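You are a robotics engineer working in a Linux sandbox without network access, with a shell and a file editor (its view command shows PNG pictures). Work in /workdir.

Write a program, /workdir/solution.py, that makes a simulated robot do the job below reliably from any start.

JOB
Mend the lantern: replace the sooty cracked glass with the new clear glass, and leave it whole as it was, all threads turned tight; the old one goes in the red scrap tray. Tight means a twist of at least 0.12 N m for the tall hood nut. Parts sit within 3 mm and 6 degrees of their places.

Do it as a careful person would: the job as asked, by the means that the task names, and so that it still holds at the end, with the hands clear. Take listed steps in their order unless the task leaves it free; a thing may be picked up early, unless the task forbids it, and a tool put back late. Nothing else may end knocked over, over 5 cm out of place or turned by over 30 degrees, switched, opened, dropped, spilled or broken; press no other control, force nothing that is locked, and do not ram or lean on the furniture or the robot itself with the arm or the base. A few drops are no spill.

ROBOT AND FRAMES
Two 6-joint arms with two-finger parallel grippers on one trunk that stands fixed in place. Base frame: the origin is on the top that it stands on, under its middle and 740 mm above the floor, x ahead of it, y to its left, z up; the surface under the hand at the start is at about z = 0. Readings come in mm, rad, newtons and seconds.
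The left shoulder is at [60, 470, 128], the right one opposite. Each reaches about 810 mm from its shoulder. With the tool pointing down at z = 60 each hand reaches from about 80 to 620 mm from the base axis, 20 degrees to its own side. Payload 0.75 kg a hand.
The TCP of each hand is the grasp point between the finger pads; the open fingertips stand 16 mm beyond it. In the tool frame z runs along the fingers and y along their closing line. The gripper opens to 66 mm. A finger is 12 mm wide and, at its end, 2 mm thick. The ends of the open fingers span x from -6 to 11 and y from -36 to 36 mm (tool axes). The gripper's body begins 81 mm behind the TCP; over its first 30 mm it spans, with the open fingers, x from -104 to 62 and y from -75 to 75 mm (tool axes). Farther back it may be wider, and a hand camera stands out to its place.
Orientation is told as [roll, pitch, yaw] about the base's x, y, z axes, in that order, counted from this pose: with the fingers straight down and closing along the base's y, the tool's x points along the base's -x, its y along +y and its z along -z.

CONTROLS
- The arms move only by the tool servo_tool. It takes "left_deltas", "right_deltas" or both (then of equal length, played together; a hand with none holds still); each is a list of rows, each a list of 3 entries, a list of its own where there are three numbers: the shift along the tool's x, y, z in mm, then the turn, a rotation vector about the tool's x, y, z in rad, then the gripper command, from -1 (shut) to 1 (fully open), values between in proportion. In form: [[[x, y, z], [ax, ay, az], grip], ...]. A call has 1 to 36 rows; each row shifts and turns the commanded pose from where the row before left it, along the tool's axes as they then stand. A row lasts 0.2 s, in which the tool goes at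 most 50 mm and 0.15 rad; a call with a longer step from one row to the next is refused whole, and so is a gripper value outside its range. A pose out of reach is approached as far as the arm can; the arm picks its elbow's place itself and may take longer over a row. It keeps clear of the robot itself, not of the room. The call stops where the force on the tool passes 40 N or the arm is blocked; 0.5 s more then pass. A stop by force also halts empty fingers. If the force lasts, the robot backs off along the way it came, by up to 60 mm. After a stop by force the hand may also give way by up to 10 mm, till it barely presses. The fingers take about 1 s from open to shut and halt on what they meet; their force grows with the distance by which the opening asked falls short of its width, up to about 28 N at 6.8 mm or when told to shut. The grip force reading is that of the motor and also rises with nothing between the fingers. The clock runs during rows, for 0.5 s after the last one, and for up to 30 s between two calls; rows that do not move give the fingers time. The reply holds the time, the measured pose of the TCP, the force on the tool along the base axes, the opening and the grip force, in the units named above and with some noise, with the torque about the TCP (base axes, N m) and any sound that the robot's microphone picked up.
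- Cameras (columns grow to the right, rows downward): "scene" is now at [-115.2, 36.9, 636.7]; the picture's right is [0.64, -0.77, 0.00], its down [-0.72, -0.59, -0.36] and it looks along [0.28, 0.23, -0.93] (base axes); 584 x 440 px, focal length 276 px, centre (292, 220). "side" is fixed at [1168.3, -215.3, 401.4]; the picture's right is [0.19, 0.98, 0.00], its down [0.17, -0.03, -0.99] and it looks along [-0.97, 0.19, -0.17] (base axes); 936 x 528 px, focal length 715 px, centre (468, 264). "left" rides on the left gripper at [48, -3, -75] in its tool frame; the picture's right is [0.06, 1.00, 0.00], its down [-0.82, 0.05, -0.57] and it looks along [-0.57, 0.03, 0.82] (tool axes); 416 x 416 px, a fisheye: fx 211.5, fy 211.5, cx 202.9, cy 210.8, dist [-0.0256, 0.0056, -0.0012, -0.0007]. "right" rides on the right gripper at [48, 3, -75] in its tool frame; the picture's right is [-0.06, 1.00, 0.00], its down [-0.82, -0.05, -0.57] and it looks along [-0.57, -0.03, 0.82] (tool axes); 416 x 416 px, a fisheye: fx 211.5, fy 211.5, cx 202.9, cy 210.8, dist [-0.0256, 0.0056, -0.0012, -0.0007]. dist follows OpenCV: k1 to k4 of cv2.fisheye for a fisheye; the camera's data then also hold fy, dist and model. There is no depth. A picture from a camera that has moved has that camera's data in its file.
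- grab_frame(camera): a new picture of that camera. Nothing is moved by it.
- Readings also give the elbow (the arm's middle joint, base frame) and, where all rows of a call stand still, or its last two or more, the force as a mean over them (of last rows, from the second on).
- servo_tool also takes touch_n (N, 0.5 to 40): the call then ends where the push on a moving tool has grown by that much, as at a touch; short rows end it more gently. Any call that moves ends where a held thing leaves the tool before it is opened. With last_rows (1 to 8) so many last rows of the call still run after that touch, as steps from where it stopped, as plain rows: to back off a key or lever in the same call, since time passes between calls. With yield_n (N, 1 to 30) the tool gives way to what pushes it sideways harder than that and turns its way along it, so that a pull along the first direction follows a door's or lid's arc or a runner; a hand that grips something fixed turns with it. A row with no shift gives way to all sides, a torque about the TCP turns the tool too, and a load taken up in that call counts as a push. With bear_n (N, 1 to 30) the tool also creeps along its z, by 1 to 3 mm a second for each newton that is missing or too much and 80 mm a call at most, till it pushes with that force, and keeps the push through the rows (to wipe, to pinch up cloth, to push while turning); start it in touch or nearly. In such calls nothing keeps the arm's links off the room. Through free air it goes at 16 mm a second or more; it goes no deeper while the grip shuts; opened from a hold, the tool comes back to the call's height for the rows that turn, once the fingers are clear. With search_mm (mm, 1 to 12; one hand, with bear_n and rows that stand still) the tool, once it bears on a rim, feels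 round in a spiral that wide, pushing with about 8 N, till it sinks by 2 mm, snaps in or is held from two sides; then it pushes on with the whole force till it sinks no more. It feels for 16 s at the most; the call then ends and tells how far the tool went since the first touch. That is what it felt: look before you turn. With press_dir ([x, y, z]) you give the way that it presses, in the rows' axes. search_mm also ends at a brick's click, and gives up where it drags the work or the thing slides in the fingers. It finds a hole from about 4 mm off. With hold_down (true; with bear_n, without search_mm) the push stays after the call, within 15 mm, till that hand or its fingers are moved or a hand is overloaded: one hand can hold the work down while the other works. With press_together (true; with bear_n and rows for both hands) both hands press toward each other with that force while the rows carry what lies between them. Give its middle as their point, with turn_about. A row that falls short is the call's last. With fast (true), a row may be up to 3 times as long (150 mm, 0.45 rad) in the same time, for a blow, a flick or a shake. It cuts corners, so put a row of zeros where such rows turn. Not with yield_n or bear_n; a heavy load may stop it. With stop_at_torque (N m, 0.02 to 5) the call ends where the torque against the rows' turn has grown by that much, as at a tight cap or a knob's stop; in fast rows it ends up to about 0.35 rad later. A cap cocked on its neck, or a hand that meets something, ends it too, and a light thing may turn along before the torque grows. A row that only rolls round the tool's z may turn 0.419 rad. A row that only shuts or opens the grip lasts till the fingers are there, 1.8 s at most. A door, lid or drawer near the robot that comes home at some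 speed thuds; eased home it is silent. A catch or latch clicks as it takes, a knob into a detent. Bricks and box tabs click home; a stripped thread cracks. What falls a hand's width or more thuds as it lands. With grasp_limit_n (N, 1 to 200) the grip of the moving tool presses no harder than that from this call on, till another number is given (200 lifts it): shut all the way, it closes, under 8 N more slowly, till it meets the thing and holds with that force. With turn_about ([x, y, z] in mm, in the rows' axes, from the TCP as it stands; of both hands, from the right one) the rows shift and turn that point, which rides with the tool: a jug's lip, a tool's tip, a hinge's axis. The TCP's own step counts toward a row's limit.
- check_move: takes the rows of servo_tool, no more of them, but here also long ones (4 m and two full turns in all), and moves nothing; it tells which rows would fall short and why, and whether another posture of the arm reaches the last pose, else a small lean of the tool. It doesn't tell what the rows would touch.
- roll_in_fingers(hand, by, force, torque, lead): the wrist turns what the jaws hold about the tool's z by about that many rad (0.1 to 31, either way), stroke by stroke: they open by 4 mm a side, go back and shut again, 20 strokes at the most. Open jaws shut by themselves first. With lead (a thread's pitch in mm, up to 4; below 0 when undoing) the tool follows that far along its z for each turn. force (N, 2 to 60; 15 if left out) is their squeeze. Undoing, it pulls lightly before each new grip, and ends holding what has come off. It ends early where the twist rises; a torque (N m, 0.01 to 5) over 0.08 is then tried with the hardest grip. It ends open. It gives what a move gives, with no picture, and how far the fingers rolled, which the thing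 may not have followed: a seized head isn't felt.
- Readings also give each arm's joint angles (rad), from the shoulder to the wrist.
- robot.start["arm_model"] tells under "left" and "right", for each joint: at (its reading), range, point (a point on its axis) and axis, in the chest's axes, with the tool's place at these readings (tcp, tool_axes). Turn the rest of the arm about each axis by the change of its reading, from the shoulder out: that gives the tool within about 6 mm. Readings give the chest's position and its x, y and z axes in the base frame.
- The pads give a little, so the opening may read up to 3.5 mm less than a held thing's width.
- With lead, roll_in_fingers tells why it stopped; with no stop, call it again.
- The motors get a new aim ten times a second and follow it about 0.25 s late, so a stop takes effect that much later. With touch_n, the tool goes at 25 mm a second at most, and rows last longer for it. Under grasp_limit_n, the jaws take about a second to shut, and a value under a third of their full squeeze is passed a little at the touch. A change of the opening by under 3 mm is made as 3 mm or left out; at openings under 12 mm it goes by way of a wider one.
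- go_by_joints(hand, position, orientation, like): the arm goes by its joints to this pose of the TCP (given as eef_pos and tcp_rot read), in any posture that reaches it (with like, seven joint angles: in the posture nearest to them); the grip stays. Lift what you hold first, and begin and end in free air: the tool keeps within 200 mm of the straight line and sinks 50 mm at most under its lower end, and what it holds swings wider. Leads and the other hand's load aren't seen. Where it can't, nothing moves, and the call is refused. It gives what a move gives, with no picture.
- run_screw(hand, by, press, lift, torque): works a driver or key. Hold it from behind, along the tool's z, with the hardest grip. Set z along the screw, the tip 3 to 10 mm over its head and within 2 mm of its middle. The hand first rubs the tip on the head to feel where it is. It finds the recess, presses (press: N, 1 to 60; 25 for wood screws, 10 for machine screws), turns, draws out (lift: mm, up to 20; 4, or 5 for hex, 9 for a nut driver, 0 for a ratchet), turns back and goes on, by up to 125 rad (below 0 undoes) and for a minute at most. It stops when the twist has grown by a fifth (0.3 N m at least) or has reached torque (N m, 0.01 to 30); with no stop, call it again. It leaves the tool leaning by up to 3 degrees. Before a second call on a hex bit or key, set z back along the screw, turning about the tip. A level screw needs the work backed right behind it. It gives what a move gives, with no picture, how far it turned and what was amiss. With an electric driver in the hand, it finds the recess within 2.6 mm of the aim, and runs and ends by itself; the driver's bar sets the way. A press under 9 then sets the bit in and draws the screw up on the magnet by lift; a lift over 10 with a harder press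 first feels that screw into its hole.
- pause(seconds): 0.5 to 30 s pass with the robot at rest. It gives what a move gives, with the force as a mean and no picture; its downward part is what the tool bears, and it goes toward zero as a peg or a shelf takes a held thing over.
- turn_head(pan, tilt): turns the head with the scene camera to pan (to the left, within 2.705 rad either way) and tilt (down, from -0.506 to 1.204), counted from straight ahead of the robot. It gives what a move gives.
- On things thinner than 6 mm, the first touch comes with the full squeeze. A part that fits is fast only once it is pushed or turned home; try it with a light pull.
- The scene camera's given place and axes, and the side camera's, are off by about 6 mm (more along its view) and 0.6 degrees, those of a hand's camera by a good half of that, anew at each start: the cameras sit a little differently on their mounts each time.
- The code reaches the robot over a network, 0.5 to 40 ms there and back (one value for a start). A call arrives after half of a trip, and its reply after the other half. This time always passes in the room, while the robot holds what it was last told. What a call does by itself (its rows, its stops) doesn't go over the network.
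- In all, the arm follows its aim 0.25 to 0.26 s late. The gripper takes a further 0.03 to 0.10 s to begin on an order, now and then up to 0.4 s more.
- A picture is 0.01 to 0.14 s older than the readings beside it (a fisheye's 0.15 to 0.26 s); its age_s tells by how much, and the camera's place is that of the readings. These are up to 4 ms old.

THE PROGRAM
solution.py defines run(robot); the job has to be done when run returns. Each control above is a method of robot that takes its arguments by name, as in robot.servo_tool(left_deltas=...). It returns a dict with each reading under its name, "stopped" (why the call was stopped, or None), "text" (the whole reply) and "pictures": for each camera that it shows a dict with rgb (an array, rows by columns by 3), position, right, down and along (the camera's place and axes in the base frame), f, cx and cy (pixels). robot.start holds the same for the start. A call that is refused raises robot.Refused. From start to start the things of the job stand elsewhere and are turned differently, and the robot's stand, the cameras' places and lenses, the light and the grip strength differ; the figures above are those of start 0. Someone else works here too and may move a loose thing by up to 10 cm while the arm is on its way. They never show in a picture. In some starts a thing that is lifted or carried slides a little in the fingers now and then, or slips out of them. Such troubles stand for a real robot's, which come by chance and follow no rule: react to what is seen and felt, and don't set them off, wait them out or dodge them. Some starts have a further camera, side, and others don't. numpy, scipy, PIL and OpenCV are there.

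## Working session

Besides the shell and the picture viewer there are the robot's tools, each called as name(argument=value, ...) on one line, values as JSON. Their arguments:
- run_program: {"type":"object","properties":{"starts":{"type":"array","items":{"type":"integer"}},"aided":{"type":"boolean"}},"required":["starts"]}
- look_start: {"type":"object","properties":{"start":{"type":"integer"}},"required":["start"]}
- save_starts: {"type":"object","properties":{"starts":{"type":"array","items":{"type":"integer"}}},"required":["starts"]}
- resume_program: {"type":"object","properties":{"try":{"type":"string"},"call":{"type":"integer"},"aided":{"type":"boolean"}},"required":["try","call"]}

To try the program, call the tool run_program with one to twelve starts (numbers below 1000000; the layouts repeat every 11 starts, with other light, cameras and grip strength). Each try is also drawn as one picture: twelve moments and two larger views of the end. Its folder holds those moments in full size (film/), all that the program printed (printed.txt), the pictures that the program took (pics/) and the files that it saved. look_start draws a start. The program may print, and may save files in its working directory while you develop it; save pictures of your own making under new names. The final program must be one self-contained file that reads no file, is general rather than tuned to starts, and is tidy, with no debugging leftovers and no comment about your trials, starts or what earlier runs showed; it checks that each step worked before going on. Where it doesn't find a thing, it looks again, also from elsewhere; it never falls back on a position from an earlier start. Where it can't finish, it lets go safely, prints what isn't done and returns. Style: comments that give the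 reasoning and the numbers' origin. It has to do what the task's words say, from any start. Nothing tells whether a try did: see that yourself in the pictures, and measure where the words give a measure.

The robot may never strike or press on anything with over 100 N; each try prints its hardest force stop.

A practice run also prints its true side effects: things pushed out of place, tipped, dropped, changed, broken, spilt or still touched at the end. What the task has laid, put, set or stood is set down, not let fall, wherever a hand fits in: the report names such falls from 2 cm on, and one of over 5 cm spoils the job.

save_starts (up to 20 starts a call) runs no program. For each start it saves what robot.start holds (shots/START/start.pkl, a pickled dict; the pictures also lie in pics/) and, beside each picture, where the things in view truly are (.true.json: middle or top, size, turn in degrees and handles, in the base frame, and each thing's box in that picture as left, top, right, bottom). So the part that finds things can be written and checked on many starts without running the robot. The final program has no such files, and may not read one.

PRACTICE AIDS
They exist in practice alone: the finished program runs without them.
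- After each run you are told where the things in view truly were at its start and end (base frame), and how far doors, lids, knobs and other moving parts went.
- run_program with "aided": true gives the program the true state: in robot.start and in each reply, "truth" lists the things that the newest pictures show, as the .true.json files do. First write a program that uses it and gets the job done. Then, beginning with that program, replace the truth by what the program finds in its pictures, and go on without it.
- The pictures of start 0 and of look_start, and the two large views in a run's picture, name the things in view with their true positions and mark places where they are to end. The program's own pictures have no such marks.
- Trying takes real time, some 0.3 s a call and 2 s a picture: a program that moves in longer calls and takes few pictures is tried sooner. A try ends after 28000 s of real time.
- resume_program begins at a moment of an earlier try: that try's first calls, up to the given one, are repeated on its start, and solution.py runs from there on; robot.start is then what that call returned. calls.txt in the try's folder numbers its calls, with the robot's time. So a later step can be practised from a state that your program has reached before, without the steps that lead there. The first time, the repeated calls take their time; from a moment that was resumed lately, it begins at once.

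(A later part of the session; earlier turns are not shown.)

```bash
cd /workdir; cat src/40_arm.py src/50_room.py
```

```text
# ----------------------------------------------------------------------------------------------
# The arms.
# ----------------------------------------------------------------------------------------------

def camera_mount(side):
    """The hand camera's nominal pose in the tool frame, from the robot's data."""
    s = 1 if side == "right" else -1
    u, _, v = np.linalg.svd([[-0.06 * s, -0.8167, -0.574], [0.9982, -0.049 * s, -0.0346 * s], [0, -0.575, 0.818]])
    return pose([48.0, 2.8 * s, -74.3], u @ v)


class Calibration:
    """What the pictures have taught about an arm: where its tool and camera truly are.

    The joints' readings are off by amounts that stay the same through a start, shoulder and elbow
    sag with the reach, and the camera sits off its mount.  These 14 numbers are fitted, along with
    the place of one upright thing (the mark), to sightings of it and of the hand's own fingers.
    """
    SPREAD = np.r_[0.025, 0.015, 0.025, 0.05, 0.025, 0.05,      # joint offsets: together the stated 2 to 6 degrees
                   3.0, 3.0, 7.0, 0.005, 0.005, 0.005,          # camera: the stated 3 mm and 0.3 degrees
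                   0.005, 0.01,                                 # sag at full reach
                   8.0, 8.0, 0.2, 0.1]                          # the mark: x, y as surveyed, its known height, its turn
    # What the readings cannot repeat: an encoder step is 0.0015 rad, and the gears have play.
    SLACK = np.diag(np.square([0.35, 0.35, 0.35, 0.003, 0.003, 0.003]))
    FINGER_SLACK = np.diag(np.square([0.15, 0.15, 0.15, 0.002, 0.002, 0.002]))

    def __init__(self, links, side):
        self.links, self.nominal = links, camera_mount(side)
        self.values, self.surveyed = np.zeros(18), np.eye(4)
        self.sightings, self.fingers = [], []

    def error(self, q, v=None):
        """True joint angles less the readings."""
        v = self.values if v is None else v
        upper, fore = np.sin(q[1] + 0.2), np.sin(q[1] + q[2])
        return v[:6] + np.r_[0, v[12] * (upper + fore) / 2, v[13] * fore, 0, 0, 0]

    def mount(self, v=None):
        return self.nominal @ nudge((self.values if v is None else v)[6:12])

    def mark(self, v=None):
        v = self.values if v is None else v
        return self.surveyed @ pose(v[14:17], rot_z(v[17]))

    def true_pose(self, q, v=None):
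        return self.links.forward(q + self.error(q, v))

    def readings_for(self, T):
        q = self.links.inverse(T)
        return q - self.error(q - self.error(q))

    def begin(self, mark):
        """Start afresh on a mark that stands at about this pose."""
        self.surveyed, self.sightings = mark, []
        self.values[14:] = 0

    @staticmethod
    def weights(fit, slack):
        return np.linalg.cholesky(np.linalg.inv(np.linalg.inv(fit.info + 1e-6 * np.eye(6)) + slack)).T

    def saw_mark(self, q, fit):
        """Take in a sighting.  Gives the worst of all sightings' misses, in units of their expected scatter."""
        self.sightings.append((q, inv(fit.pose), self.weights(fit, self.SLACK)))
        return self.solve()

    def saw_fingers(self, fit):
        self.fingers.append((inv(fit.pose), self.weights(fit, self.FINGER_SLACK)))
        self.solve()

    def solve(self):
        def misses(v):
            mount, mark = self.mount(v), self.mark(v)
            return np.concatenate(
                [v / self.SPREAD] + [W @ twist(seen @ inv(mount)) for seen, W in self.fingers]
                + [W @ twist(seen @ inv(self.true_pose(q, v) @ mount) @ mark) for q, seen, W in self.sightings])

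        self.values = least_squares(misses, self.values, x_scale=self.SPREAD, loss="soft_l1", f_scale=2.0, max_nfev=20).x
        return np.abs(misses(self.values)[len(self.values):]).max()


class Arm:
    """An arm that is moved by true poses: calibration and the joints' friction are allowed for."""
    # Half the band in which a joint's friction lets its command move without it, from small steps to and fro.
    PLAY = np.radians([0.1, 0.42, 0.3, 0.16, 0.2, 0.1])

    def __init__(self, robot, side):
        self.robot, self.side = robot, side
        self.links = Linkage(side)
        self.cal, self.calibrated = Calibration(self.links, side), False
        self.load, self.grasp = None, None          # the thing that it holds, and that thing's pose in the tool frame
        self.take(robot.start)
        self.grip = float(np.clip(self.width / 33.0 - 1, -1, 1))
        self.forget_command()

    # -- state

    def take(self, reply):
        s = self.side
        axes = Rotation.from_euler("xyz", reply[s + "_tcp_rot"]).as_matrix() @ FINGERS_DOWN
        self.q = self.links.inverse(pose(reply[s + "_eef_pos"], axes))
        self.width = reply[s + "_gripper_width"]
        self.force = np.array(reply.get(s + "_mean force", reply[s + "_wrist_force"]))
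        self.twisting = -np.array(reply[s + "_ft_torque"]) @ axes[:, 2]     # N m against a roll about the tool's z
        self.reply = reply
        if self.load and self.width < self.load.kind.width - 6:
            self.forget_command()
            raise Slip

    def forget_command(self):
        """After a stop the robot takes the measured pose for the commanded one."""
        self.command, self.lean = self.q.copy(), np.zeros(6)

    @property
    def tool(self):
        return self.cal.true_pose(self.q)

    def azimuth(self, p):
        return bearing(p[:2] - self.links.shoulder[:2])

    def distance(self, p):
        return norm(p[:2] - self.links.shoulder[:2])

    def reaches(self, T):
        return self.links.allows(self.cal.readings_for(T))

    # -- moving

    def rows(self, commands, step=45.0, turn=0.14):
        """The rows that lead through these joint angles; the robot takes 50 mm and 0.15 rad a row."""
        rows, last = [], self.links.forward(self.command)
        for q in commands:
            for T in straight(last, self.links.forward(q), step, turn):
                change = twist(inv(last) @ T)
                rows.append([change[:3].tolist(), change[3:].tolist(), self.grip])
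                last = T
        return rows

    def run_rows(self, rows, **options):
        """Gives why the rows did not run to their end, or None."""
        for i in range(0, len(rows), 36):
            self.take(self.robot.servo_tool(**{self.side + "_deltas": rows[i:i + 36]}, **options))
            if self.reply["stopped"] or "out of reach" in self.reply["text"]:
                why = self.reply["stopped"] or "out of reach"
                self.forget_command()
                if self.load:
                    self.pause(1.0)     # if it has slipped out, the fingers show that by shutting
                return why
        return None

    def send(self, commands, **options):
        """Run through a list of commanded joint angles.  Gives why it stopped, or None."""
        before, lag = self.q, self.command - self.q
        stopped = self.run_rows(self.rows(commands), **options)
        if not stopped:
            self.command = commands[-1]
            crept = np.clip(self.lean + (self.command - self.q - lag) / self.PLAY, -1, 1)
            self.lean = np.where(np.abs(self.q - before) > np.radians(0.1), np.sign(self.q - before), crept)
        return stopped

    def follow(self, joints, rest=1, **options):
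        """Go through the given readings, with each joint's command led by its friction's band."""
        commands, last, lean = [], self.q, self.lean
        bias = self.command - self.q - self.lean * self.PLAY
        for q in joints:
            turning = np.abs(q - last) > np.radians(0.04)
            lean = np.where(turning, np.sign(q - last), lean)
            last = np.where(turning, q, last)
            commands.append(q + bias + lean * self.PLAY)
        return self.send(commands + commands[-1:] * rest, **options)

    def go(self, T, step=10.0, **options):
        """A straight move to the true pose T."""
        return self.follow([self.cal.readings_for(P) for P in straight(self.tool, T, step)], **options)

    def miss(self, T, point):
        """How far a point of the tool is from where the pose T has it, and the turn that is missing (base axes)."""
        now = self.tool
        return apply(T, point) - apply(now, point), rot_log(T[:3, :3] @ now[:3, :3].T)

    def creep(self, shift, turn, point):
        """A small shift of a point of the tool, and a turn about the vertical, with the wrist's bends left alone.

        Those two joints stick and then jump by half a degree, which is 2 mm at the fingertips.
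        """
        now = self.tool
        joints = [0, 1, 2, 5] if turn else [0, 1, 2]
        effects = []
        for j in joints:
            T = self.cal.true_pose(self.q + 1e-4 * np.eye(6)[j])
            effects.append(np.r_[apply(T, point) - apply(now, point), rot_log(T[:3, :3] @ now[:3, :3].T)[2]] / 1e-4)
        q = self.q.copy()
        q[joints] += 0.8 * np.linalg.solve(np.array(effects).T[:len(joints)], np.r_[shift, turn][:len(joints)])
        return self.follow([q], rest=0)

    def settle(self, T, point=(0, 0, 0), within=0.4, arm=0.0, heights=1.2):
        """Small steps till a point of the tool is where the pose T has it.  Gives the miss sideways.

        arm is how far from that point something else has to be in place, so that the turn about the vertical
        counts too.  The joints stick and slip, so each step is partly chance, and the demand eases as steps are spent.
        """
        for attempt in range(20):
            shift, turn = self.miss(T, point)
            slack = within * (1 + attempt / 8)
            high, turned = abs(shift[2]) > heights * (1 + attempt / 8), abs(turn[2]) * arm > 0.8 * slack
            if attempt < 4 and norm(turn[:2]) > 0.015:
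                stopped = self.follow([self.q + 0.85 * (self.cal.readings_for(T) - self.q)], rest=0)
            elif high or turned or norm(shift[:2]) > slack:
                stopped = self.creep(shift * [1, 1, high], turn[2] * turned, point)
            else:
                break
            if stopped:
                break
        return norm(self.miss(T, point)[0][:2])

    def lower(self, T, point, entry=0.0, within=0.4, arm=0.0, beyond=7.0):
        """Let what is held down toward the pose T till it bears on something.

        It is steered over its place till it is entry above T, where it meets what guides it; the hand starts
        6 mm or more above that.  Gives the height over T at which it ended.
        """
        pushes, lags, steered = [], [], False
        trace = []  #D
        for _ in range(60):
            shift = self.miss(T, point)[0]
            height = -shift[2]
            trace.append([*shift, self.force[2]])  #D
            if height < -beyond:
                break
            if not steered and height < entry + 3.5:
                self.settle(moved(T, height * UP), point, within, arm, heights=3.0)
                steered = True
                note('  steered', self.miss(T, point)[0], np.degrees(self.miss(T, point)[1]))  #D
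                continue
            if steered and entry and height > entry - 2:
                stopped = self.creep([*shift[:2], -1.8], 0.0, point)
            else:
                stopped = self.follow([self.cal.readings_for(moved(self.tool if steered else T, (height * (not steered) - 1.8) * UP))], rest=0)
            # Sinking freely, the force reads the joints' friction alone, steady to about 1 N; the arm gives 2 N a mm.
            if stopped or self.force[2] > (np.median(pushes) if pushes else 10.0) + 5.0:
                if lags and not stopped:
                    self.send([self.q + np.median(lags, axis=0)])       # take the push off before the fingers open
                break
            if len(pushes) < 5 and -self.miss(T, point)[0][2] < height - 0.8:
                pushes.append(self.force[2])
                lags.append(self.command - self.q)
        note('  trace', ' | '.join('%.1f %.1f %.1f %.0f' % tuple(t) for t in trace + [[*self.miss(T, point)[0], self.force[2]]]))  #D
        return -self.miss(T, point)[0][2]

    def roll(self, angle, rate=0.4, **options):
        """Turn the wrist alone, about the tool's z, by rate a row at the most."""
        n = int(np.ceil(abs(angle) / rate))
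        stopped = self.run_rows([[[0, 0, 0], [0, 0, angle / n], self.grip]] * n, **options) if n else None
        if n and not stopped:
            self.command = self.command + np.r_[np.zeros(5), self.links.sign * angle]
            self.lean = np.r_[self.lean[:5], np.sign(self.links.sign * angle)]
        return stopped

    def open_to(self, width):
        self.grip = float(np.clip(width / 33.0 - 1, -1, 1))
        self.send([self.command])

    def shut(self, squeeze):
        self.grip = -1.0
        self.send([self.command], grasp_limit_n=squeeze)

    def pause(self, seconds=0.5):
        self.take(self.robot.pause(seconds=seconds))

    def steady_twist(self, n=6):
        """The twist on the wrist as a mean: single readings scatter by 0.025 N m."""
        readings = [self.twisting]
        while len(readings) < n:
            self.pause()
            readings.append(self.twisting)
        return np.mean(readings)

    # -- looking

    def look(self, at_fingers=False):
        """A picture of the hand camera, with its calibrated pose and with the fingers left out."""
        self.pause()        # a picture is up to 0.26 s old, and the arm is as late again
        picture = Picture(self.robot.grab_frame(camera=self.side)["pictures"][self.side])
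        if at_fingers:
            self.measure_fingers(picture)
        picture.pose = self.tool @ self.cal.mount()
        for s in (-1, 1):
            corners = (FINGER_OUTLINE + [0, self.width / 2, 0]) * [1, s, 1]
            outline = np.vstack([np.linspace(a, b, 6) for a, b in zip(corners, np.roll(corners, -1, 0))])
            picture.cover(apply(inv(self.cal.mount()), outline))
        picture.clear[345:] = 0                                     # the gripper's body
        return picture

    def measure_fingers(self, picture):
        """The empty fingers' edges tell where the camera sits on the hand.

        Their ribs make faint edges 3 mm inside the true ones, so the fit with the most contrast is taken, and
        only where the fingers stand out, as they do against the pale table.
        """
        shape = finger_edges(self.width)
        starts = search(picture, shape, inv(self.cal.nominal), offsets(9.0, 1.0, np.arange(-18.0, 19.0, 2.0)), 8)
        fit = max((Fit(picture, shape, T, [4, 4, 4, 0.005, 0.005, 0.005], (4, 2.5, 1.5)) for T in starts),
                  key=lambda f: f.contrast)
        note('  fingers', fit.support, fit.contrast, twist(inv(self.cal.nominal) @ inv(fit.pose))[:3])  #D
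        if fit.support > 0.88 and fit.contrast > 0.7:
            self.cal.saw_fingers(fit)


# ----------------------------------------------------------------------------------------------
# The room: where things are, the ways between them, and the free places on the table.
# ----------------------------------------------------------------------------------------------

class Thing:
    """One thing of the job.  Its pose is where it was last seen or left, None while it is in a hand."""

    def __init__(self, name, kind, stud=0.0):
        self.name, self.kind, self.stud = name, kind, stud      # stud: its x on the lantern
        self.pose, self.mounted = None, False
        self.rest = kind.height         # the height of its top over the table while it is not on the lantern
        self.rise = 0.0                 # how far it stands above its seat while it is on the lantern
        self.doubt = 0.0                # how far from its pose it may be, as long as no camera has seen it

    def slot(self, rise=None):
        """Its pose in the lantern's frame."""
        return pose([self.stud, 0, self.kind.seat - TANK.height + (self.rise if rise is None else rise)])

    def columns(self):
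        """Upright cylinders that enclose it: rows of x, y, radius, bottom and top."""
        solids = self.kind.shape.solids or [(0.0, self.kind.radius, 0.0, 0.0)]
        tops = apply(self.pose, [(x, 0, high) for x, _, _, high in solids])
        return [(x, y, solid[1] + self.doubt, 0.0, z) for (x, y, z), solid in zip(tops, solids)]


def rod(a, b, radius):
    """A slanted rod as a row of upright cylinders."""
    return [(x, y, radius, z - radius, z + radius) for x, y, z in np.linspace(a, b, int(norm(b - a) / radius) + 2)]


class Room:
    # The hand as balls (x, y, z, radius in the tool frame): slide rail, motor, camera and wrist.  They cover
    # the gripper's stated extent, and what the side camera shows of the rest.
    HAND = np.array([(0, 55, -85, 32), (0, -55, -85, 32), (0, 0, -85, 38), (-78, 0, -108, 36), (-40, 0, -115, 30),
                     (50, 0, -80, 18), (0, 0, -140, 36), (0, 0, -195, 40)], float)
    MARGIN = 35.0       # wanted between the arm and all else: an arm not yet calibrated is up to 25 mm off
    CELL = 10.0         # the table map's grid

    def __init__(self, robot, arms, things):
        self.robot, self.arms, self.things = robot, arms, things
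        # The head's mast, which leans back, and the arms' feet: plate, turret and the box behind it.
        self.fixed = [(0, 0, 50, 0, 50), (0, 0, 32, 0, 90)] + rod(90.0 * UP, np.array([-160.0, 0, 560]), 20.0)
        for x, y, _ in (arm.links.shoulder for arm in arms):
            self.fixed += [(x, y, 105, 0, 14), (x, y, 68, 0, 80), (x - 135, y, 70, 0, 58)]
        g = np.arange(-620, 621, self.CELL)
        self.grid = np.dstack(np.meshgrid(g, g, indexing="ij"))
        self.bare = np.zeros(self.grid.shape[:2], bool)         # where the table is known to be bare

    # -- the view from the head

    def overview(self, pans=(0.0, 1.3, -1.3)):
        """Pictures of the head camera; at its steepest tilt three of them cover all that the arms reach."""
        pictures = []
        for pan in pans:
            self.robot.turn_head(pan=pan, tilt=1.2)
            self.robot.pause(seconds=0.5)
            pictures.append(Picture(self.robot.grab_frame(camera="scene")["pictures"]["scene"]))
        return pictures

    def map_table(self, pictures):
        """Note the bare table, and the leaflet's stand, which is the one tall thing that is not of the job."""
        ground = np.dstack([self.grid, np.zeros(self.bare.shape)])
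        views = [picture.share(table_green, ground) for picture in pictures]
        self.bare = sum(match * seen for match, seen in views) > 0.45 * np.maximum(sum(seen for _, seen in views), 1)
        score, stand = LEAFLET.find(pictures, (0, 0, 0), 480, 10.0, np.arange(0, 2 * np.pi, 0.06))
        if score > 0.45:
            sheet = apply(stand, leaflet_points(np.linspace(-200, 200, 15), np.linspace(20, 265, 7)))
            self.fixed += [(x, y, 22, 0, z + 10) for x, y, z in sheet]

    def add_to_map(self, picture):
        """A hand camera sees the table behind what hides it from the head."""
        match, seen = picture.share(table_green, np.dstack([self.grid, np.zeros(self.bare.shape)]))
        self.bare |= seen & (match > 0.6) & (norm(self.grid - picture.pose[:2, 3]) < 300)

    # -- keeping clear

    def obstacles(self, arm, skip=()):
        columns = list(self.fixed)
        for thing in self.things:
            if thing.pose is not None and thing not in skip:
                columns += thing.columns()
        for other in self.arms:
            if other is not arm and other not in skip:
                elbow, wrist, tool = other.links.chain(other.q)
                columns += rod(other.links.shoulder, elbow, 45.0) + rod(elbow, wrist, 45.0)
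                columns += rod(wrist, tool[:3, 3] + 50 * UP, 90.0)
        return np.array(columns, float)

    def balls(self, arm, q):
        """Forearm, hand, fingers and load at the readings q: rows of x, y, z and radius."""
        elbow, wrist, tool = arm.links.chain(q + arm.cal.error(q))
        y = arm.width / 2
        hand = np.vstack([self.HAND, [(0, s * (y + dy), z, r) for s in (-1, 1) for dy, z, r in ((14, -40, 22), (0, 8, 8))]])
        if arm.load:
            kind = arm.load.kind
            rims = apply(arm.grasp, circles((0, kind.radius - 4), 4 - kind.height, 12))
            hand = np.vstack([hand, np.column_stack([rims, np.full(len(rims), 4.0)])])
        middles = np.vstack([np.linspace(elbow, wrist, 6), apply(tool, hand[:, :3])])
        return np.column_stack([middles, np.r_[np.full(6, 35.0), hand[:, 3]]])

    def gaps(self, arm, joints, skip=()):
        """For each set of readings, the least distance from the arm to anything else."""
        c = self.obstacles(arm, skip)
        b = np.array([self.balls(arm, q) for q in joints])[:, :, None]
        beside = np.hypot(b[..., 0] - c[:, 0], b[..., 1] - c[:, 1]) - c[:, 2]
        above = np.maximum(b[..., 2] - c[:, 4], c[:, 3] - b[..., 2])
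        apart = np.hypot(np.maximum(beside, 0), np.maximum(above, 0)) + np.minimum(np.maximum(beside, above), 0)
        return (apart - b[..., 3]).min(axis=(1, 2))

    def route(self, arm, goal):
        """Readings that lead to the tool pose goal: up, across (drawn in toward the shoulder if need be), down."""
        start = arm.tool
        ends = [arm.q, arm.cal.readings_for(goal)]
        if not arm.links.allows(ends[1]):
            raise Trouble("a place is out of the %s arm's reach" % arm.side)
        far = norm(goal[:3, 3] - start[:3, 3]) > 130

        def raised(T, z, within):
            for r in np.arange(min(arm.distance(T[:3, 3]), within), 130, -10):
                q = arm.cal.readings_for(pose([*(arm.links.shoulder[:2] + r * heading(arm.azimuth(T[:3, 3]))), z], T[:3, :3]))
                if arm.links.allows(q):
                    return [q]
            return []

        best = (-np.inf, None)
        level = max(start[2, 3], goal[2, 3], 170.0 * far)       # on a longer way, above all that lies on the table
        for lift, within in itertools.product((0, 25, 55, 90, 140, 200), (600, 400, 300, 210)):
            z = level + lift
            keys = ends[:1] + raised(start, z, 600) + raised(start, z, within) + raised(goal, z, within)
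            keys += raised(goal, z, 600) + ends[1:]
            joints = [arm.q]
            for q in keys[1:]:      # a row takes 0.2 s: these steps make 160 mm a second at a middling reach
                n = int(np.ceil((np.abs(q - joints[-1]) / [0.07, 0.07, 0.07, 0.1, 0.1, 0.12]).max() - 0.05))
                joints += list(np.linspace(joints[-1], q, n + 1)[1:])
            joints = joints[1:] or ends[1:]
            gaps = self.gaps(arm, [arm.q] + joints)
            places = np.array([arm.cal.true_pose(q)[:3, 3] for q in [arm.q] + joints])
            # Near its two ends a way cannot be much clearer than they are.
            wanted = np.minimum.reduce([np.full(len(gaps), self.MARGIN)] + [
                gaps[i] - 3 + 0.3 * np.maximum(norm(places - places[i]) - 40, 0) for i in (0, -1)])
            spare = (gaps - wanted).min()
            if spare >= 0:
                return joints
            if gaps.min() > min(gaps[0] - 3, gaps[-1] - 3, 8):
                best = max(best, (spare, joints), key=lambda option: option[0])
        if best[1] is None:
            raise Trouble("the %s arm has no clear way" % arm.side)
        return best[1]

    def travel(self, arm, goal):
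        for _ in range(3):
            if not arm.follow(self.route(arm, goal)):
                return
            arm.go(moved(arm.tool, 20 * UP))
        raise Trouble("the %s arm is held up on its way" % arm.side)

    def stow(self, arm):
        """Out of the other arm's way and of the head camera's view: straight ahead of its own shoulder."""
        T = pointing_down(arm.links.shoulder + [240, 0, 200], 0.0)
        if norm(arm.tool[:3, 3] - T[:3, 3]) > 30:
            self.travel(arm, T)

    # -- free places

    def free_places(self, thing, arms, near, kept=()):
        """Places to set a thing down, the best first: in reach of these arms, near a point, off the discs kept."""
        bare = self.bare.copy()
        for x, y, r in [c[:3] for c in self.obstacles(arms[0], skip=[thing]) if c[3] < 60] + list(kept):
            bare &= norm(self.grid - (x, y)) > r
        room = cv2.distanceTransform(np.pad(bare, 1).astype(np.uint8), cv2.DIST_L2, 5)[1:-1, 1:-1] * self.CELL
        room -= thing.kind.radius
        # 30 mm cover the map's error and the open fingers; more is better, as someone may move things about.
        merit = np.where(room > 30, np.minimum(room, 70) / 40, -np.inf) - norm(self.grid - near[:2]) / 300
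        for arm in arms:
            out = self.grid - arm.links.shoulder[:2]
            merit -= 6 / len(arms) * ramp(norm(out), 470, 640) + 2 * ramp(norm(out), 260, 200)
            merit[(norm(out) < 200) | (norm(out) > 640) | (np.abs(np.arctan2(out[..., 1], out[..., 0])) > 2.7)] = -np.inf
        while merit.max() > -np.inf:
            place = self.grid.reshape(-1, 2)[merit.argmax()]
            merit[norm(self.grid - place) < 25] = -np.inf
            yield place
```

```bash
cd /workdir; sed -n 1,380p src/60_job.py
```

```text
# ----------------------------------------------------------------------------------------------
# The job.
# ----------------------------------------------------------------------------------------------

TURNS = np.arange(-12, 12) * np.pi / 12     # the ways round in which a thing may be gripped
# How far a thing that stands on its support may be from a near guess: x, y, z, the two tilts, the turn.
STANDING = np.array([3.0, 3.0, 1.0, 0.006, 0.006, 0.05])
LEANING = np.array([3.0, 3.0, 2.0, 0.08, 0.08, 0.05])
SEATED = np.array([0.7, 0.7, 1.5, 0.004, 0.004, 0.01])
IN_HAND = np.array([1.5, 1.5, 1.5, 0.015, 0.015, 0.015])
ASKEW = np.array([5.0, 5.0, 5.0, 0.06, 0.06, 0.06])
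WIDE = (7, 5, 3, 2, 1.5)    # px, the reaches of the search for edges from a poor guess
PADS = pose([0, 0, 8])      # the middle of where the pads hold a thing, in the tool frame
SURE = 0.6          # the support from which a fit is believed: true ones have 0.7 or more, chance ones under 0.5
TRAY_FLOOR = 4.0
# How far over its seat a part meets what guides it: the seat ring's top for the glass, else the studs' tops.
ENTRY = {GLASS: 5.0, COLLAR: 13.0, HOOD: 10.0, NUT: 7.0}
# How far the hand steps aside (tool axes) for the camera to see the studs past a part that it holds.
ASIDE = {GLASS: (0, 0, 0), COLLAR: (0, 40, 0), HOOD: (0, 90, 0), NUT: (-18, 0, 0)}
PITCH = 0.8         # of the studs' thread, from the nut's rise per turn
THREAD = 5.2        # the nut's rise at which it comes free; it is then still 1.8 mm down on the stud's tip
TIGHT = 0.12        # N m, as the job asks
HARDEST = 200       # as a grasp limit: none


class Job:
    def __init__(self, robot):
        self.arms = [Arm(robot, "left"), Arm(robot, "right")]
        self.lantern, self.tray, self.board = Thing("lantern", TANK), Thing("tray", TRAY), Thing("board", BOARD)
        self.old, self.new = Thing("old glass", GLASS), Thing("new glass", GLASS)
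        self.collar, self.hood = Thing("collar", COLLAR), Thing("hood", HOOD)
        self.nuts = [Thing("first nut", NUT, STUD_X), Thing("second nut", NUT, -STUD_X)]
        self.parts = [self.old, self.new, self.collar, self.hood] + self.nuts
        for part in self.parts:
            part.mounted = part is not self.new
        self.room = Room(robot, self.arms, self.parts + [self.lantern, self.tray, self.board])
        self.main = None        # the arm nearer to the lantern

    # -- what is known

    def shape_of(self, thing):
        if thing is not self.lantern:
            return thing.kind.shape
        return Shape(TANK.shape, *[p.kind.shape.at(*p.slot()[[0, 2], 3]) for p in self.parts if p.mounted])

    def record(self, thing, place):
        """Note where a thing is.  One that looks the same when turned is taken to have turned the least."""
        if thing.kind.period and thing.pose is not None:
            turn = yaw_of(place) - yaw_of(thing.pose)
            place = place @ pose(R=rot_z(wrap(turn, thing.kind.period) - turn))
        thing.pose = place
        for part in self.parts:
            if thing is self.lantern and part.mounted:
                part.pose = place @ part.slot()

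    def survey(self):
        """Find the lantern, the tray and the board from the head, by their colours."""
        for arm in sorted(self.arms, key=lambda a: -abs(a.tool[1, 3])):
            self.room.stow(arm)
        pictures, wanted = [], [(self.lantern, HOOD, HOOD.seat), (self.tray, TRAY, 25.0), (self.board, BOARD, 8.0)]
        for pans in ((0.0, 1.3, -1.3), (0.6, 2.2, -2.2, -0.6)):
            pictures += self.room.overview(pans)
            for thing, kind, z in wanted:
                turns = np.arange(0, kind.period, 0.1) if kind is not HOOD else (0.0,)
                score, place = kind.pattern.find(pictures, (0, 0, z), 560, 5.0, turns)
                note('survey', thing.name, score, place[:3, 3], np.degrees(yaw_of(place)))  #D
                if score > 0.45:
                    self.record(thing, upright(place[:2, 3], thing.rest, yaw_of(place)))
            missing = [thing.name for thing, _, _ in wanted if thing.pose is None]
            if not missing:
                break
        else:
            raise Trouble("not found: " + ", ".join(missing))
        self.room.map_table(pictures)
        # The clear glass hardly shows from the head.  It is on or by its board, where the hand will look for it.
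        self.new.rest = BOARD.height + GLASS.height
        self.new.pose, self.new.doubt = upright(self.board.pose[:2, 3], self.new.rest), 90.0
        self.main = min(self.arms, key=lambda arm: arm.distance(self.lantern.pose[:3, 3]))

    # -- looking with the hand

    def look(self, arm):
        """A picture of the hand camera.  What the hand holds is measured in it, and then left out of it."""
        picture = arm.look()
        if arm.load:
            shape, guess = arm.load.kind.shape, arm.tool @ arm.grasp
            fit = locate(picture, shape, guess, IN_HAND, offsets(2.0, 1.0, (-2.0, 0.0, 2.0)))
            if fit.support < 0.7:       # it may have slid in the fingers, or swung about the line between them
                swung = [arm.tool @ PADS @ pose(R=rot_y(a)) @ inv(PADS) @ arm.grasp for a in (0, -0.12, 0.12, -0.25, 0.25)]
                other = max((locate(picture, shape, T, ASKEW, offsets(10.0, 1.0, np.arange(-12.0, 5.0, 2.0)), WIDE)
                             for T in swung), key=lambda f: f.support * min(f.seen, 30))
                fit = other if other.support > fit.support + 0.08 else fit
            note('  held', arm.load.name, fit.support, fit.seen, twist(inv(guess) @ fit.place) * DEG, arm.width)  #D
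            if fit.support > 0.5:
                arm.grasp = inv(arm.tool) @ fit.place
            picture.cover_shape(shape, inv(picture.pose) @ arm.tool @ arm.grasp)
        return picture

    def near_fit(self, picture, thing):
        """Fit a thing close to where it was last."""
        guess, spread = upright(thing.pose[:2, 3], thing.rest, yaw_of(thing.pose)), STANDING
        if thing.kind is GLASS or tilt_of(thing.pose) > 0.06:       # it may stand on the edge of something
            guess, spread = thing.pose, LEANING
        turns = (-0.05, 0.0, 0.05) if thing.kind.period else (0.0,)
        return locate(picture, self.shape_of(thing), guess, spread, offsets(5.0, 1.0, turns=turns))

    def own_fit(self, picture, part):
        """Fit a part on the lantern by itself: it has some play there, a nut has its own height, and it may not be home."""
        shape = part.kind.shape
        fit = locate(picture, shape, part.pose, SEATED, offsets(heights=np.arange(-3.0, 7.0)))
        if fit.support < SURE:
            tilted = [part.pose @ nudge([0, 0, 0, *(tilt * heading(way)), 0]) for tilt, way in
                      [(0.0, 0.0)] + [(0.12, way) for way in np.arange(4) * np.pi / 2]]
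            trials = offsets(10.0, 1.0, np.arange(-2.0, 16.0, 2.0), (-0.1, 0.0, 0.1) if part.kind.period else (0.0,))
            other = max((locate(picture, shape, T, ASKEW, trials, WIDE) for T in tilted), key=lambda f: f.support * min(f.seen, 30))
            fit = other if other.support > max(fit.support + 0.15, SURE) else fit
        return fit

    def far_fit(self, picture, thing, half=130.0, spread=STANDING, heights=(0.0,)):
        """Search a picture for a thing that may have been moved and turned."""
        shape, kind = self.shape_of(thing), thing.kind
        guess = upright(thing.pose[:2, 3], thing.rest, yaw_of(thing.pose))
        others = [t.pose[:2, 3] for t in self.parts if t is not thing and t.pose is not None and t.kind is kind]
        rings = shape.only(True)
        if kind is GLASS:
            spread, heights = LEANING, GLASS.height + np.array([0.0, TRAY_FLOOR, BOARD.height]) - thing.rest
        if thing is self.lantern and self.hood.mounted:
            starts = [moved(HOOD.pattern.find([picture], (guess @ self.hood.slot())[:3, 3], half, 3.0, heights=heights)[1],
                            -self.hood.slot()[:3, 3])]
        elif kind.pattern:
            turns = (0.0,) if rings.curves else np.arange(0, kind.period, 0.06)
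            starts = [kind.pattern.find([picture], guess[:3, 3], half, 2.0, turns, heights, others)[1]]
        else:
            starts = [picture.pose @ T for T in search(picture, rings, inv(picture.pose) @ guess,
                                                       offsets(half, 2.0, heights), 8)]
        fits = []
        for start in starts:
            if rings.curves:
                start = locate(picture, rings, start, spread, offsets(4.0, 1.0), reaches=(7, 5, 3, 2)).place
            if rings.curves and kind.period:
                start = picture.pose @ search(picture, shape.only(False), inv(picture.pose) @ start,
                                              offsets(turns=np.arange(0, kind.period, 0.02)), 1)[0]
            fits.append(locate(picture, shape, start, spread, offsets(2.0, 1.0), WIDE))
        return max(fits, key=lambda f: f.support * min(f.seen, 30) * all(norm(f.place[:2, 3] - p) > 15 for p in others))

    def spot(self, arm, thing):
        """Take a picture and look for a thing where it should be, then all round.  Gives how far it was off, or None."""
        picture = self.look(arm)
        whole = self.lantern if thing.mounted else thing
        fit = self.near_fit(picture, whole)
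        note('near', whole.name, fit.support, fit.seen, twist(inv(whole.pose) @ fit.place) * DEG, fit.place[:3, 3])  #D
        if fit.support < SURE or fit.seen < 15:
            fit = self.far_fit(picture, whole, 130.0 + whole.doubt / 2, LEANING if whole.doubt else STANDING)
            note('far', whole.name, fit.support, fit.seen, fit.shown, fit.place[:3, 3], np.degrees(tilt_of(fit.place)), truth(whole))  #D
            if fit.support < SURE + 0.05 or fit.seen < 15 or fit.shown < 0.4:    # so wide a search meets more chance fits
                return None
        before = thing.pose
        self.record(whole, fit.place)
        if thing.mounted:
            own = self.own_fit(picture, thing)
            note('  own', thing.name, own.support, own.seen, twist(inv(self.place_at(thing, whole)) @ own.place) * DEG)  #D
            if own.support > 0.5:
                rise = (inv(self.place_at(thing, whole)) @ own.place)[2, 3]
                thing.pose, thing.rise = own.place, rise * (thing.kind is NUT or rise > 2.5)
            elif thing.doubt:
                return None
        thing.doubt = 0.0
        return norm(thing.pose[:2, 3] - before[:2, 3])

    def viewpoint(self, arm, p, ahead, height, turn=0.0, lean=0.0, aside=0.0):
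        """A tool pose over the point p, drawn back where that is out of reach; None where there is no room."""
        way = arm.azimuth(p)
        out = max(arm.distance(p) + ahead, 175.0)
        for back, higher in itertools.product((0, 20, 40, 70, 100, 140), (0, 40)):
            xy = arm.links.shoulder[:2] + (out - back) * heading(way) + aside * heading(way + np.pi / 2)
            T = pointing_down([*xy, p[2] + height + higher], arm.azimuth(xy) + turn, lean)
            if out - back >= 175 and arm.reaches(T) and self.room.gaps(arm, [arm.cal.readings_for(T)])[0] > 25:
                return T
        return None

    def find(self, arm, thing):
        """Find a thing with the hand camera: from over its last place, else from other sides and higher up."""
        self.use(arm)
        for ahead, aside, height, turn in ((0, 0, 75, 0), (-60, 0, 130, 0), (20, 70, 130, 0.8), (20, -70, 130, -0.8),
                                           (70, 0, 130, 0), (-110, 60, 110, 0), (-110, -60, 110, 0), (0, 0, 60, 1.5)):
            whole = self.lantern if thing.mounted else thing
            T = self.viewpoint(arm, whole.pose[:3, 3], ahead, height + whole.doubt / 2, turn, aside=aside)
            if T is not None:
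                self.room.travel(arm, T)
                if self.spot(arm, thing) is not None:
                    return
        raise Trouble("the %s is not to be found" % thing.name)

    def use(self, arm):
        for other in self.arms:
            if other is not arm:
                self.room.stow(other)

    def calibrate(self, arm, mark):
        """Teach an arm its own errors by looking at its fingers, and at one thing from several poses."""
        self.use(arm)
        arm.cal.begin(mark.pose)
        arm.open_to(66)
        # Ahead, height, turn, lean: first from well above, as the arm may be 25 mm off; the leaning view tells
        # the forearm's errors from the wrist's, the turned ones the wrist's from the camera's.
        views = [(-30, 130, 0, 0), (-120, 90, 0, 0.3), (0, 75, 0, 0), (0, 75, 1.3, 0), (0, 75, -1.3, 0), (-60, 120, 0.6, 0),
                 (-70, 90, -0.6, 0.2), (40, 100, 0, -0.15)]
        low = 45 * (mark.rest < 100)        # a flat thing is larger, and fills the picture from farther off
        for ahead, height, turn, lean in views * 3:
            T = self.viewpoint(arm, mark.pose[:3, 3], ahead, height + low, turn, lean)
            if T is None:
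                continue
            self.room.travel(arm, T)
            picture, known = arm.look(at_fingers=len(arm.cal.fingers) < 3), len(arm.cal.sightings)
            fit = locate(picture, self.shape_of(mark), mark.pose, ASKEW, offsets(6.0, 1.5), WIDE)
            if known < 2 or fit.support < 0.7:
                fit = max(fit, self.far_fit(picture, mark, 140.0, ASKEW, np.arange(-28.0, 29.0, 7.0)),
                          key=lambda f: f.support)
            note('sight', mark.name, fit.support, fit.seen, twist(inv(mark.pose) @ fit.place) * DEG)  #D
            if fit.support < SURE or fit.seen < 60:
                continue
            shift = norm(fit.place[:2, 3] - mark.pose[:2, 3])
            self.record(mark, fit.place)
            if not known or shift > (25 if known == 1 else 8):      # more than is left of the arm's error: it was moved
                start = arm.cal.mark()[:2, 3] if not known and shift < 45 else mark.pose[:2, 3]
                arm.cal.begin(upright(start, mark.rest, yaw_of(mark.pose)))
            fit.pose = inv(picture.pose) @ mark.pose
            worst = arm.cal.saw_mark(arm.q, fit)
            self.record(mark, arm.cal.mark())
            if known >= 2:
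                self.room.add_to_map(picture)
            note('  cal', worst, np.degrees(arm.cal.values[:6]), arm.cal.values[6:9], mark.pose[:3, 3])  #D
            if len(arm.cal.sightings) >= 6:
                if worst < 6 and arm.cal.fingers:
                    arm.calibrated = True
                    return
                arm.cal.begin(mark.pose)
        raise Trouble("the %s arm gets no steady view of the %s" % (arm.side, mark.name))

    # -- choosing how to take a thing

    def place_at(self, thing, goal):
        """A thing's pose at a goal, which is the lantern, the tray or a point of the table."""
        if goal is self.lantern:
            return goal.pose @ thing.slot(0.0)
        if goal is self.tray:
            return upright(goal.pose[:2, 3], TRAY_FLOOR + thing.kind.height, yaw_of(goal.pose))
        return upright(goal, thing.kind.height)

    @staticmethod
    def lift(kind, on_lantern):
        """How far a thing is lifted straight up: over the tray's rim, or 10 mm over what it passes on the lantern."""
        if not on_lantern:
            return 35.0
        return (COLLAR.seat if kind is HOOD else TANK.height) + 10.0 - (kind.seat - kind.height)

    def efforts(self, arm, thing, place, on_lantern, lean):
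        """For each of TURNS, how awkward it is to hold a thing at this place and to lift it clear; inf if impossible."""
        kind = thing.kind
        grips = [place @ pointing_down([0, 0, kind.grip_z], turn, lean) for turn in TURNS]
        low, high = ([arm.cal.readings_for(moved(T, z * UP)) for T in grips] for z in (-5, self.lift(kind, on_lantern) + 5))
        possible = np.array([arm.links.allows(a) and arm.links.allows(b) for a, b in zip(low, high)])
        skip = [thing, self.other(arm)] + (self.assembly() if on_lantern else [self.tray, self.board] * (kind is GLASS))
        gap = np.minimum(self.room.gaps(arm, low, skip), self.room.gaps(arm, high, skip))
        above = self.room.gaps(arm, [arm.cal.readings_for(moved(T, 110 * UP)) for T in grips], skip)     # the way in
        # On the lantern the fingers close across the line of the studs: the camera then sees both, and beside
        # the glass the fingers have room for 45 degrees either way.
        across = np.abs(np.sin(TURNS)) * (on_lantern and kind is not NUT)
        effort = np.abs(np.array(low)[:, 5]) + 6 * ramp(np.minimum(gap, above), 35, 8) + 4 * lean + 3 * across
        return np.where(possible & (gap > 8) & (across < (0.72 if kind is GLASS else 2)), effort, np.inf)

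    def best_grip(self, arm, thing, goal, source=None):
        """The least effort to take a thing to a goal, and the turn and lean of the grip for it."""
        options, keyed = [], goal is self.lantern and thing.kind.period
        start = (thing.pose, thing.mounted) if source is None else (self.place_at(thing, source), False)
        for lean in (0.0, 0.2, 0.4) if thing.kind is GLASS else (0.0,):     # leaning out adds 40 and 80 mm of reach
            leaving = self.efforts(arm, thing, self.place_at(thing, goal), goal is self.lantern, lean)
            total = self.efforts(arm, thing, *start, lean) + (leaving if keyed else leaving.min())
            options.append((total.min(), TURNS[total.argmin()], lean))
        return min(options)

    def assembly(self):
        return [self.lantern] + [part for part in self.parts if part.mounted]

    def other(self, arm):
        return self.arms[arm is self.arms[0]]

    def handover(self, thing, goal, giver):
        """A place where one arm can leave a thing for the other, or None."""
        options = [(self.best_grip(giver, thing, p)[0] + self.best_grip(self.other(giver), thing, goal, p)[0] + 0.1 * i, i, p)
                   for i, p in zip(range(14), self.room.free_places(thing, self.arms, self.lantern.pose[:3, 3]))]
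        return min(options)[2] if options and min(options)[0] < np.inf else None

    def parking(self, arm, thing):
        """A place on the table for a part.  Room is kept for handing over, and for the larger parts to come."""
        middle, kept = self.lantern.pose[:3, 3], []
        if self.other(arm).distance(middle) > 500 and thing.kind is not GLASS:
            kept += [(*p, 60.0) for _, p in zip(range(1), self.room.free_places(self.old, self.arms, middle + [150, 0, 0]))]
        for part in (self.hood, self.collar):
            if part.mounted and part.kind.radius > thing.kind.radius:
                kept += [(*p, 70.0) for _, p in zip(range(1), self.room.free_places(part, [arm], middle, kept))]
        for spared in (kept, []):
            for _, p in zip(range(30), self.room.free_places(thing, [arm], middle, spared)):
                if self.efforts(arm, thing, self.place_at(thing, p), False, 0.0).min() < 1.0:
                    return p
        raise Trouble("there is no room for the %s" % thing.name)

    # -- taking and leaving

    def take(self, arm, thing, goal):
        """Grip a thing that has just been seen, and lift it clear.  Gives whether the hand has it."""
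        kind = thing.kind
        if not kind.period and not thing.mounted:       # a round thing's turn counts from the arm's own direction
            thing.pose = thing.pose @ pose(R=rot_z(arm.azimuth(thing.pose[:3, 3]) - yaw_of(thing.pose)))
        effort, turn, lean = self.best_grip(arm, thing, goal)
        note('grip', thing.name, effort, turn, lean)  #D
        if effort == np.inf:
            return False
        grip = pointing_down([0, 0, kind.grip_z], turn, lean)
        if not self.reach_round(arm, thing, lambda: thing.pose @ grip):
            return False
        arm.shut(kind.squeeze)
        status(arm, 'shut')  #D
        if abs(arm.width - kind.width) > 4:
            self.withdraw(arm, kind)
            return False
        arm.turn, arm.lean_out = turn, lean
        height = self.lift(kind, thing.mounted) - thing.rise * thing.mounted
        self.hold(arm, thing)
        arm.go(moved(arm.tool, height * UP), 4.0)
        self.look(arm)
        return True

    def reach_round(self, arm, thing, grip):
        """Bring the open fingers down round a thing, to the tool pose grip(), with a last look from just above."""
        kind = thing.kind
        hover = 28.0 - kind.grip_z + 13 * (thing.mounted and kind is GLASS)     # fingertips 12 mm over it, or over the studs
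        arm.open_to(kind.opening)
        self.room.travel(arm, moved(grip(), hover * UP))
        off = self.spot(arm, thing)
        if off is None or off > 8:
            return False
        arm.settle(moved(grip(), hover * UP), within=1.0, heights=4.0)
        # First till the fingertips are 10 mm down its side: should they land on it, they press with 20 N at the most.
        for T in (moved(grip(), (6.0 - kind.grip_z) * UP), grip()):
            if arm.go(T, 6.0) or arm.tool[2, 3] - T[2, 3] > 6:
                self.withdraw(arm, kind)
                return False
        arm.settle(grip(), PADS[:3, 3], 0.6)
        return True

    def withdraw(self, arm, kind):
        """Open, and go up till the fingertips are over what they held."""
        arm.open_to(kind.opening)
        arm.go(moved(arm.tool, (30.0 - kind.grip_z) * UP), 6.0)

    @staticmethod
    def hold(arm, thing):
        """From now on a thing counts as being in the hand."""
        arm.load, arm.grasp = thing, inv(arm.tool) @ thing.pose
        thing.pose, thing.mounted = None, False

    def release(self, arm, goal):
        """From now on what the hand held counts as standing at a goal; the next look has to bear that out."""
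        thing, arm.load = arm.load, None
        thing.pose, thing.mounted, thing.doubt = arm.tool @ arm.grasp, goal is self.lantern, 2.0
        thing.rest, thing.rise = self.place_at(thing, goal)[2, 3], THREAD * (thing.mounted and thing.kind is NUT)

    def offer(self, arm, goal, turn, attempt=0):
        """Let what the hand holds down at a goal till it bears.  Gives its height over its place, or None.

        turn is the grip's turn in the frame of that place.
        """
        thing, kind, guided = arm.load, arm.load.kind, goal is self.lantern
        top, entry = self.lift(kind, guided), ENTRY[kind] if guided else 0.0
        # After two misses the aim itself is likely to be off, so it is varied by about the holes' play.
        aside = 0.8 * heading(2.1 * attempt) * (attempt >= 2)

        def tool(height):
```

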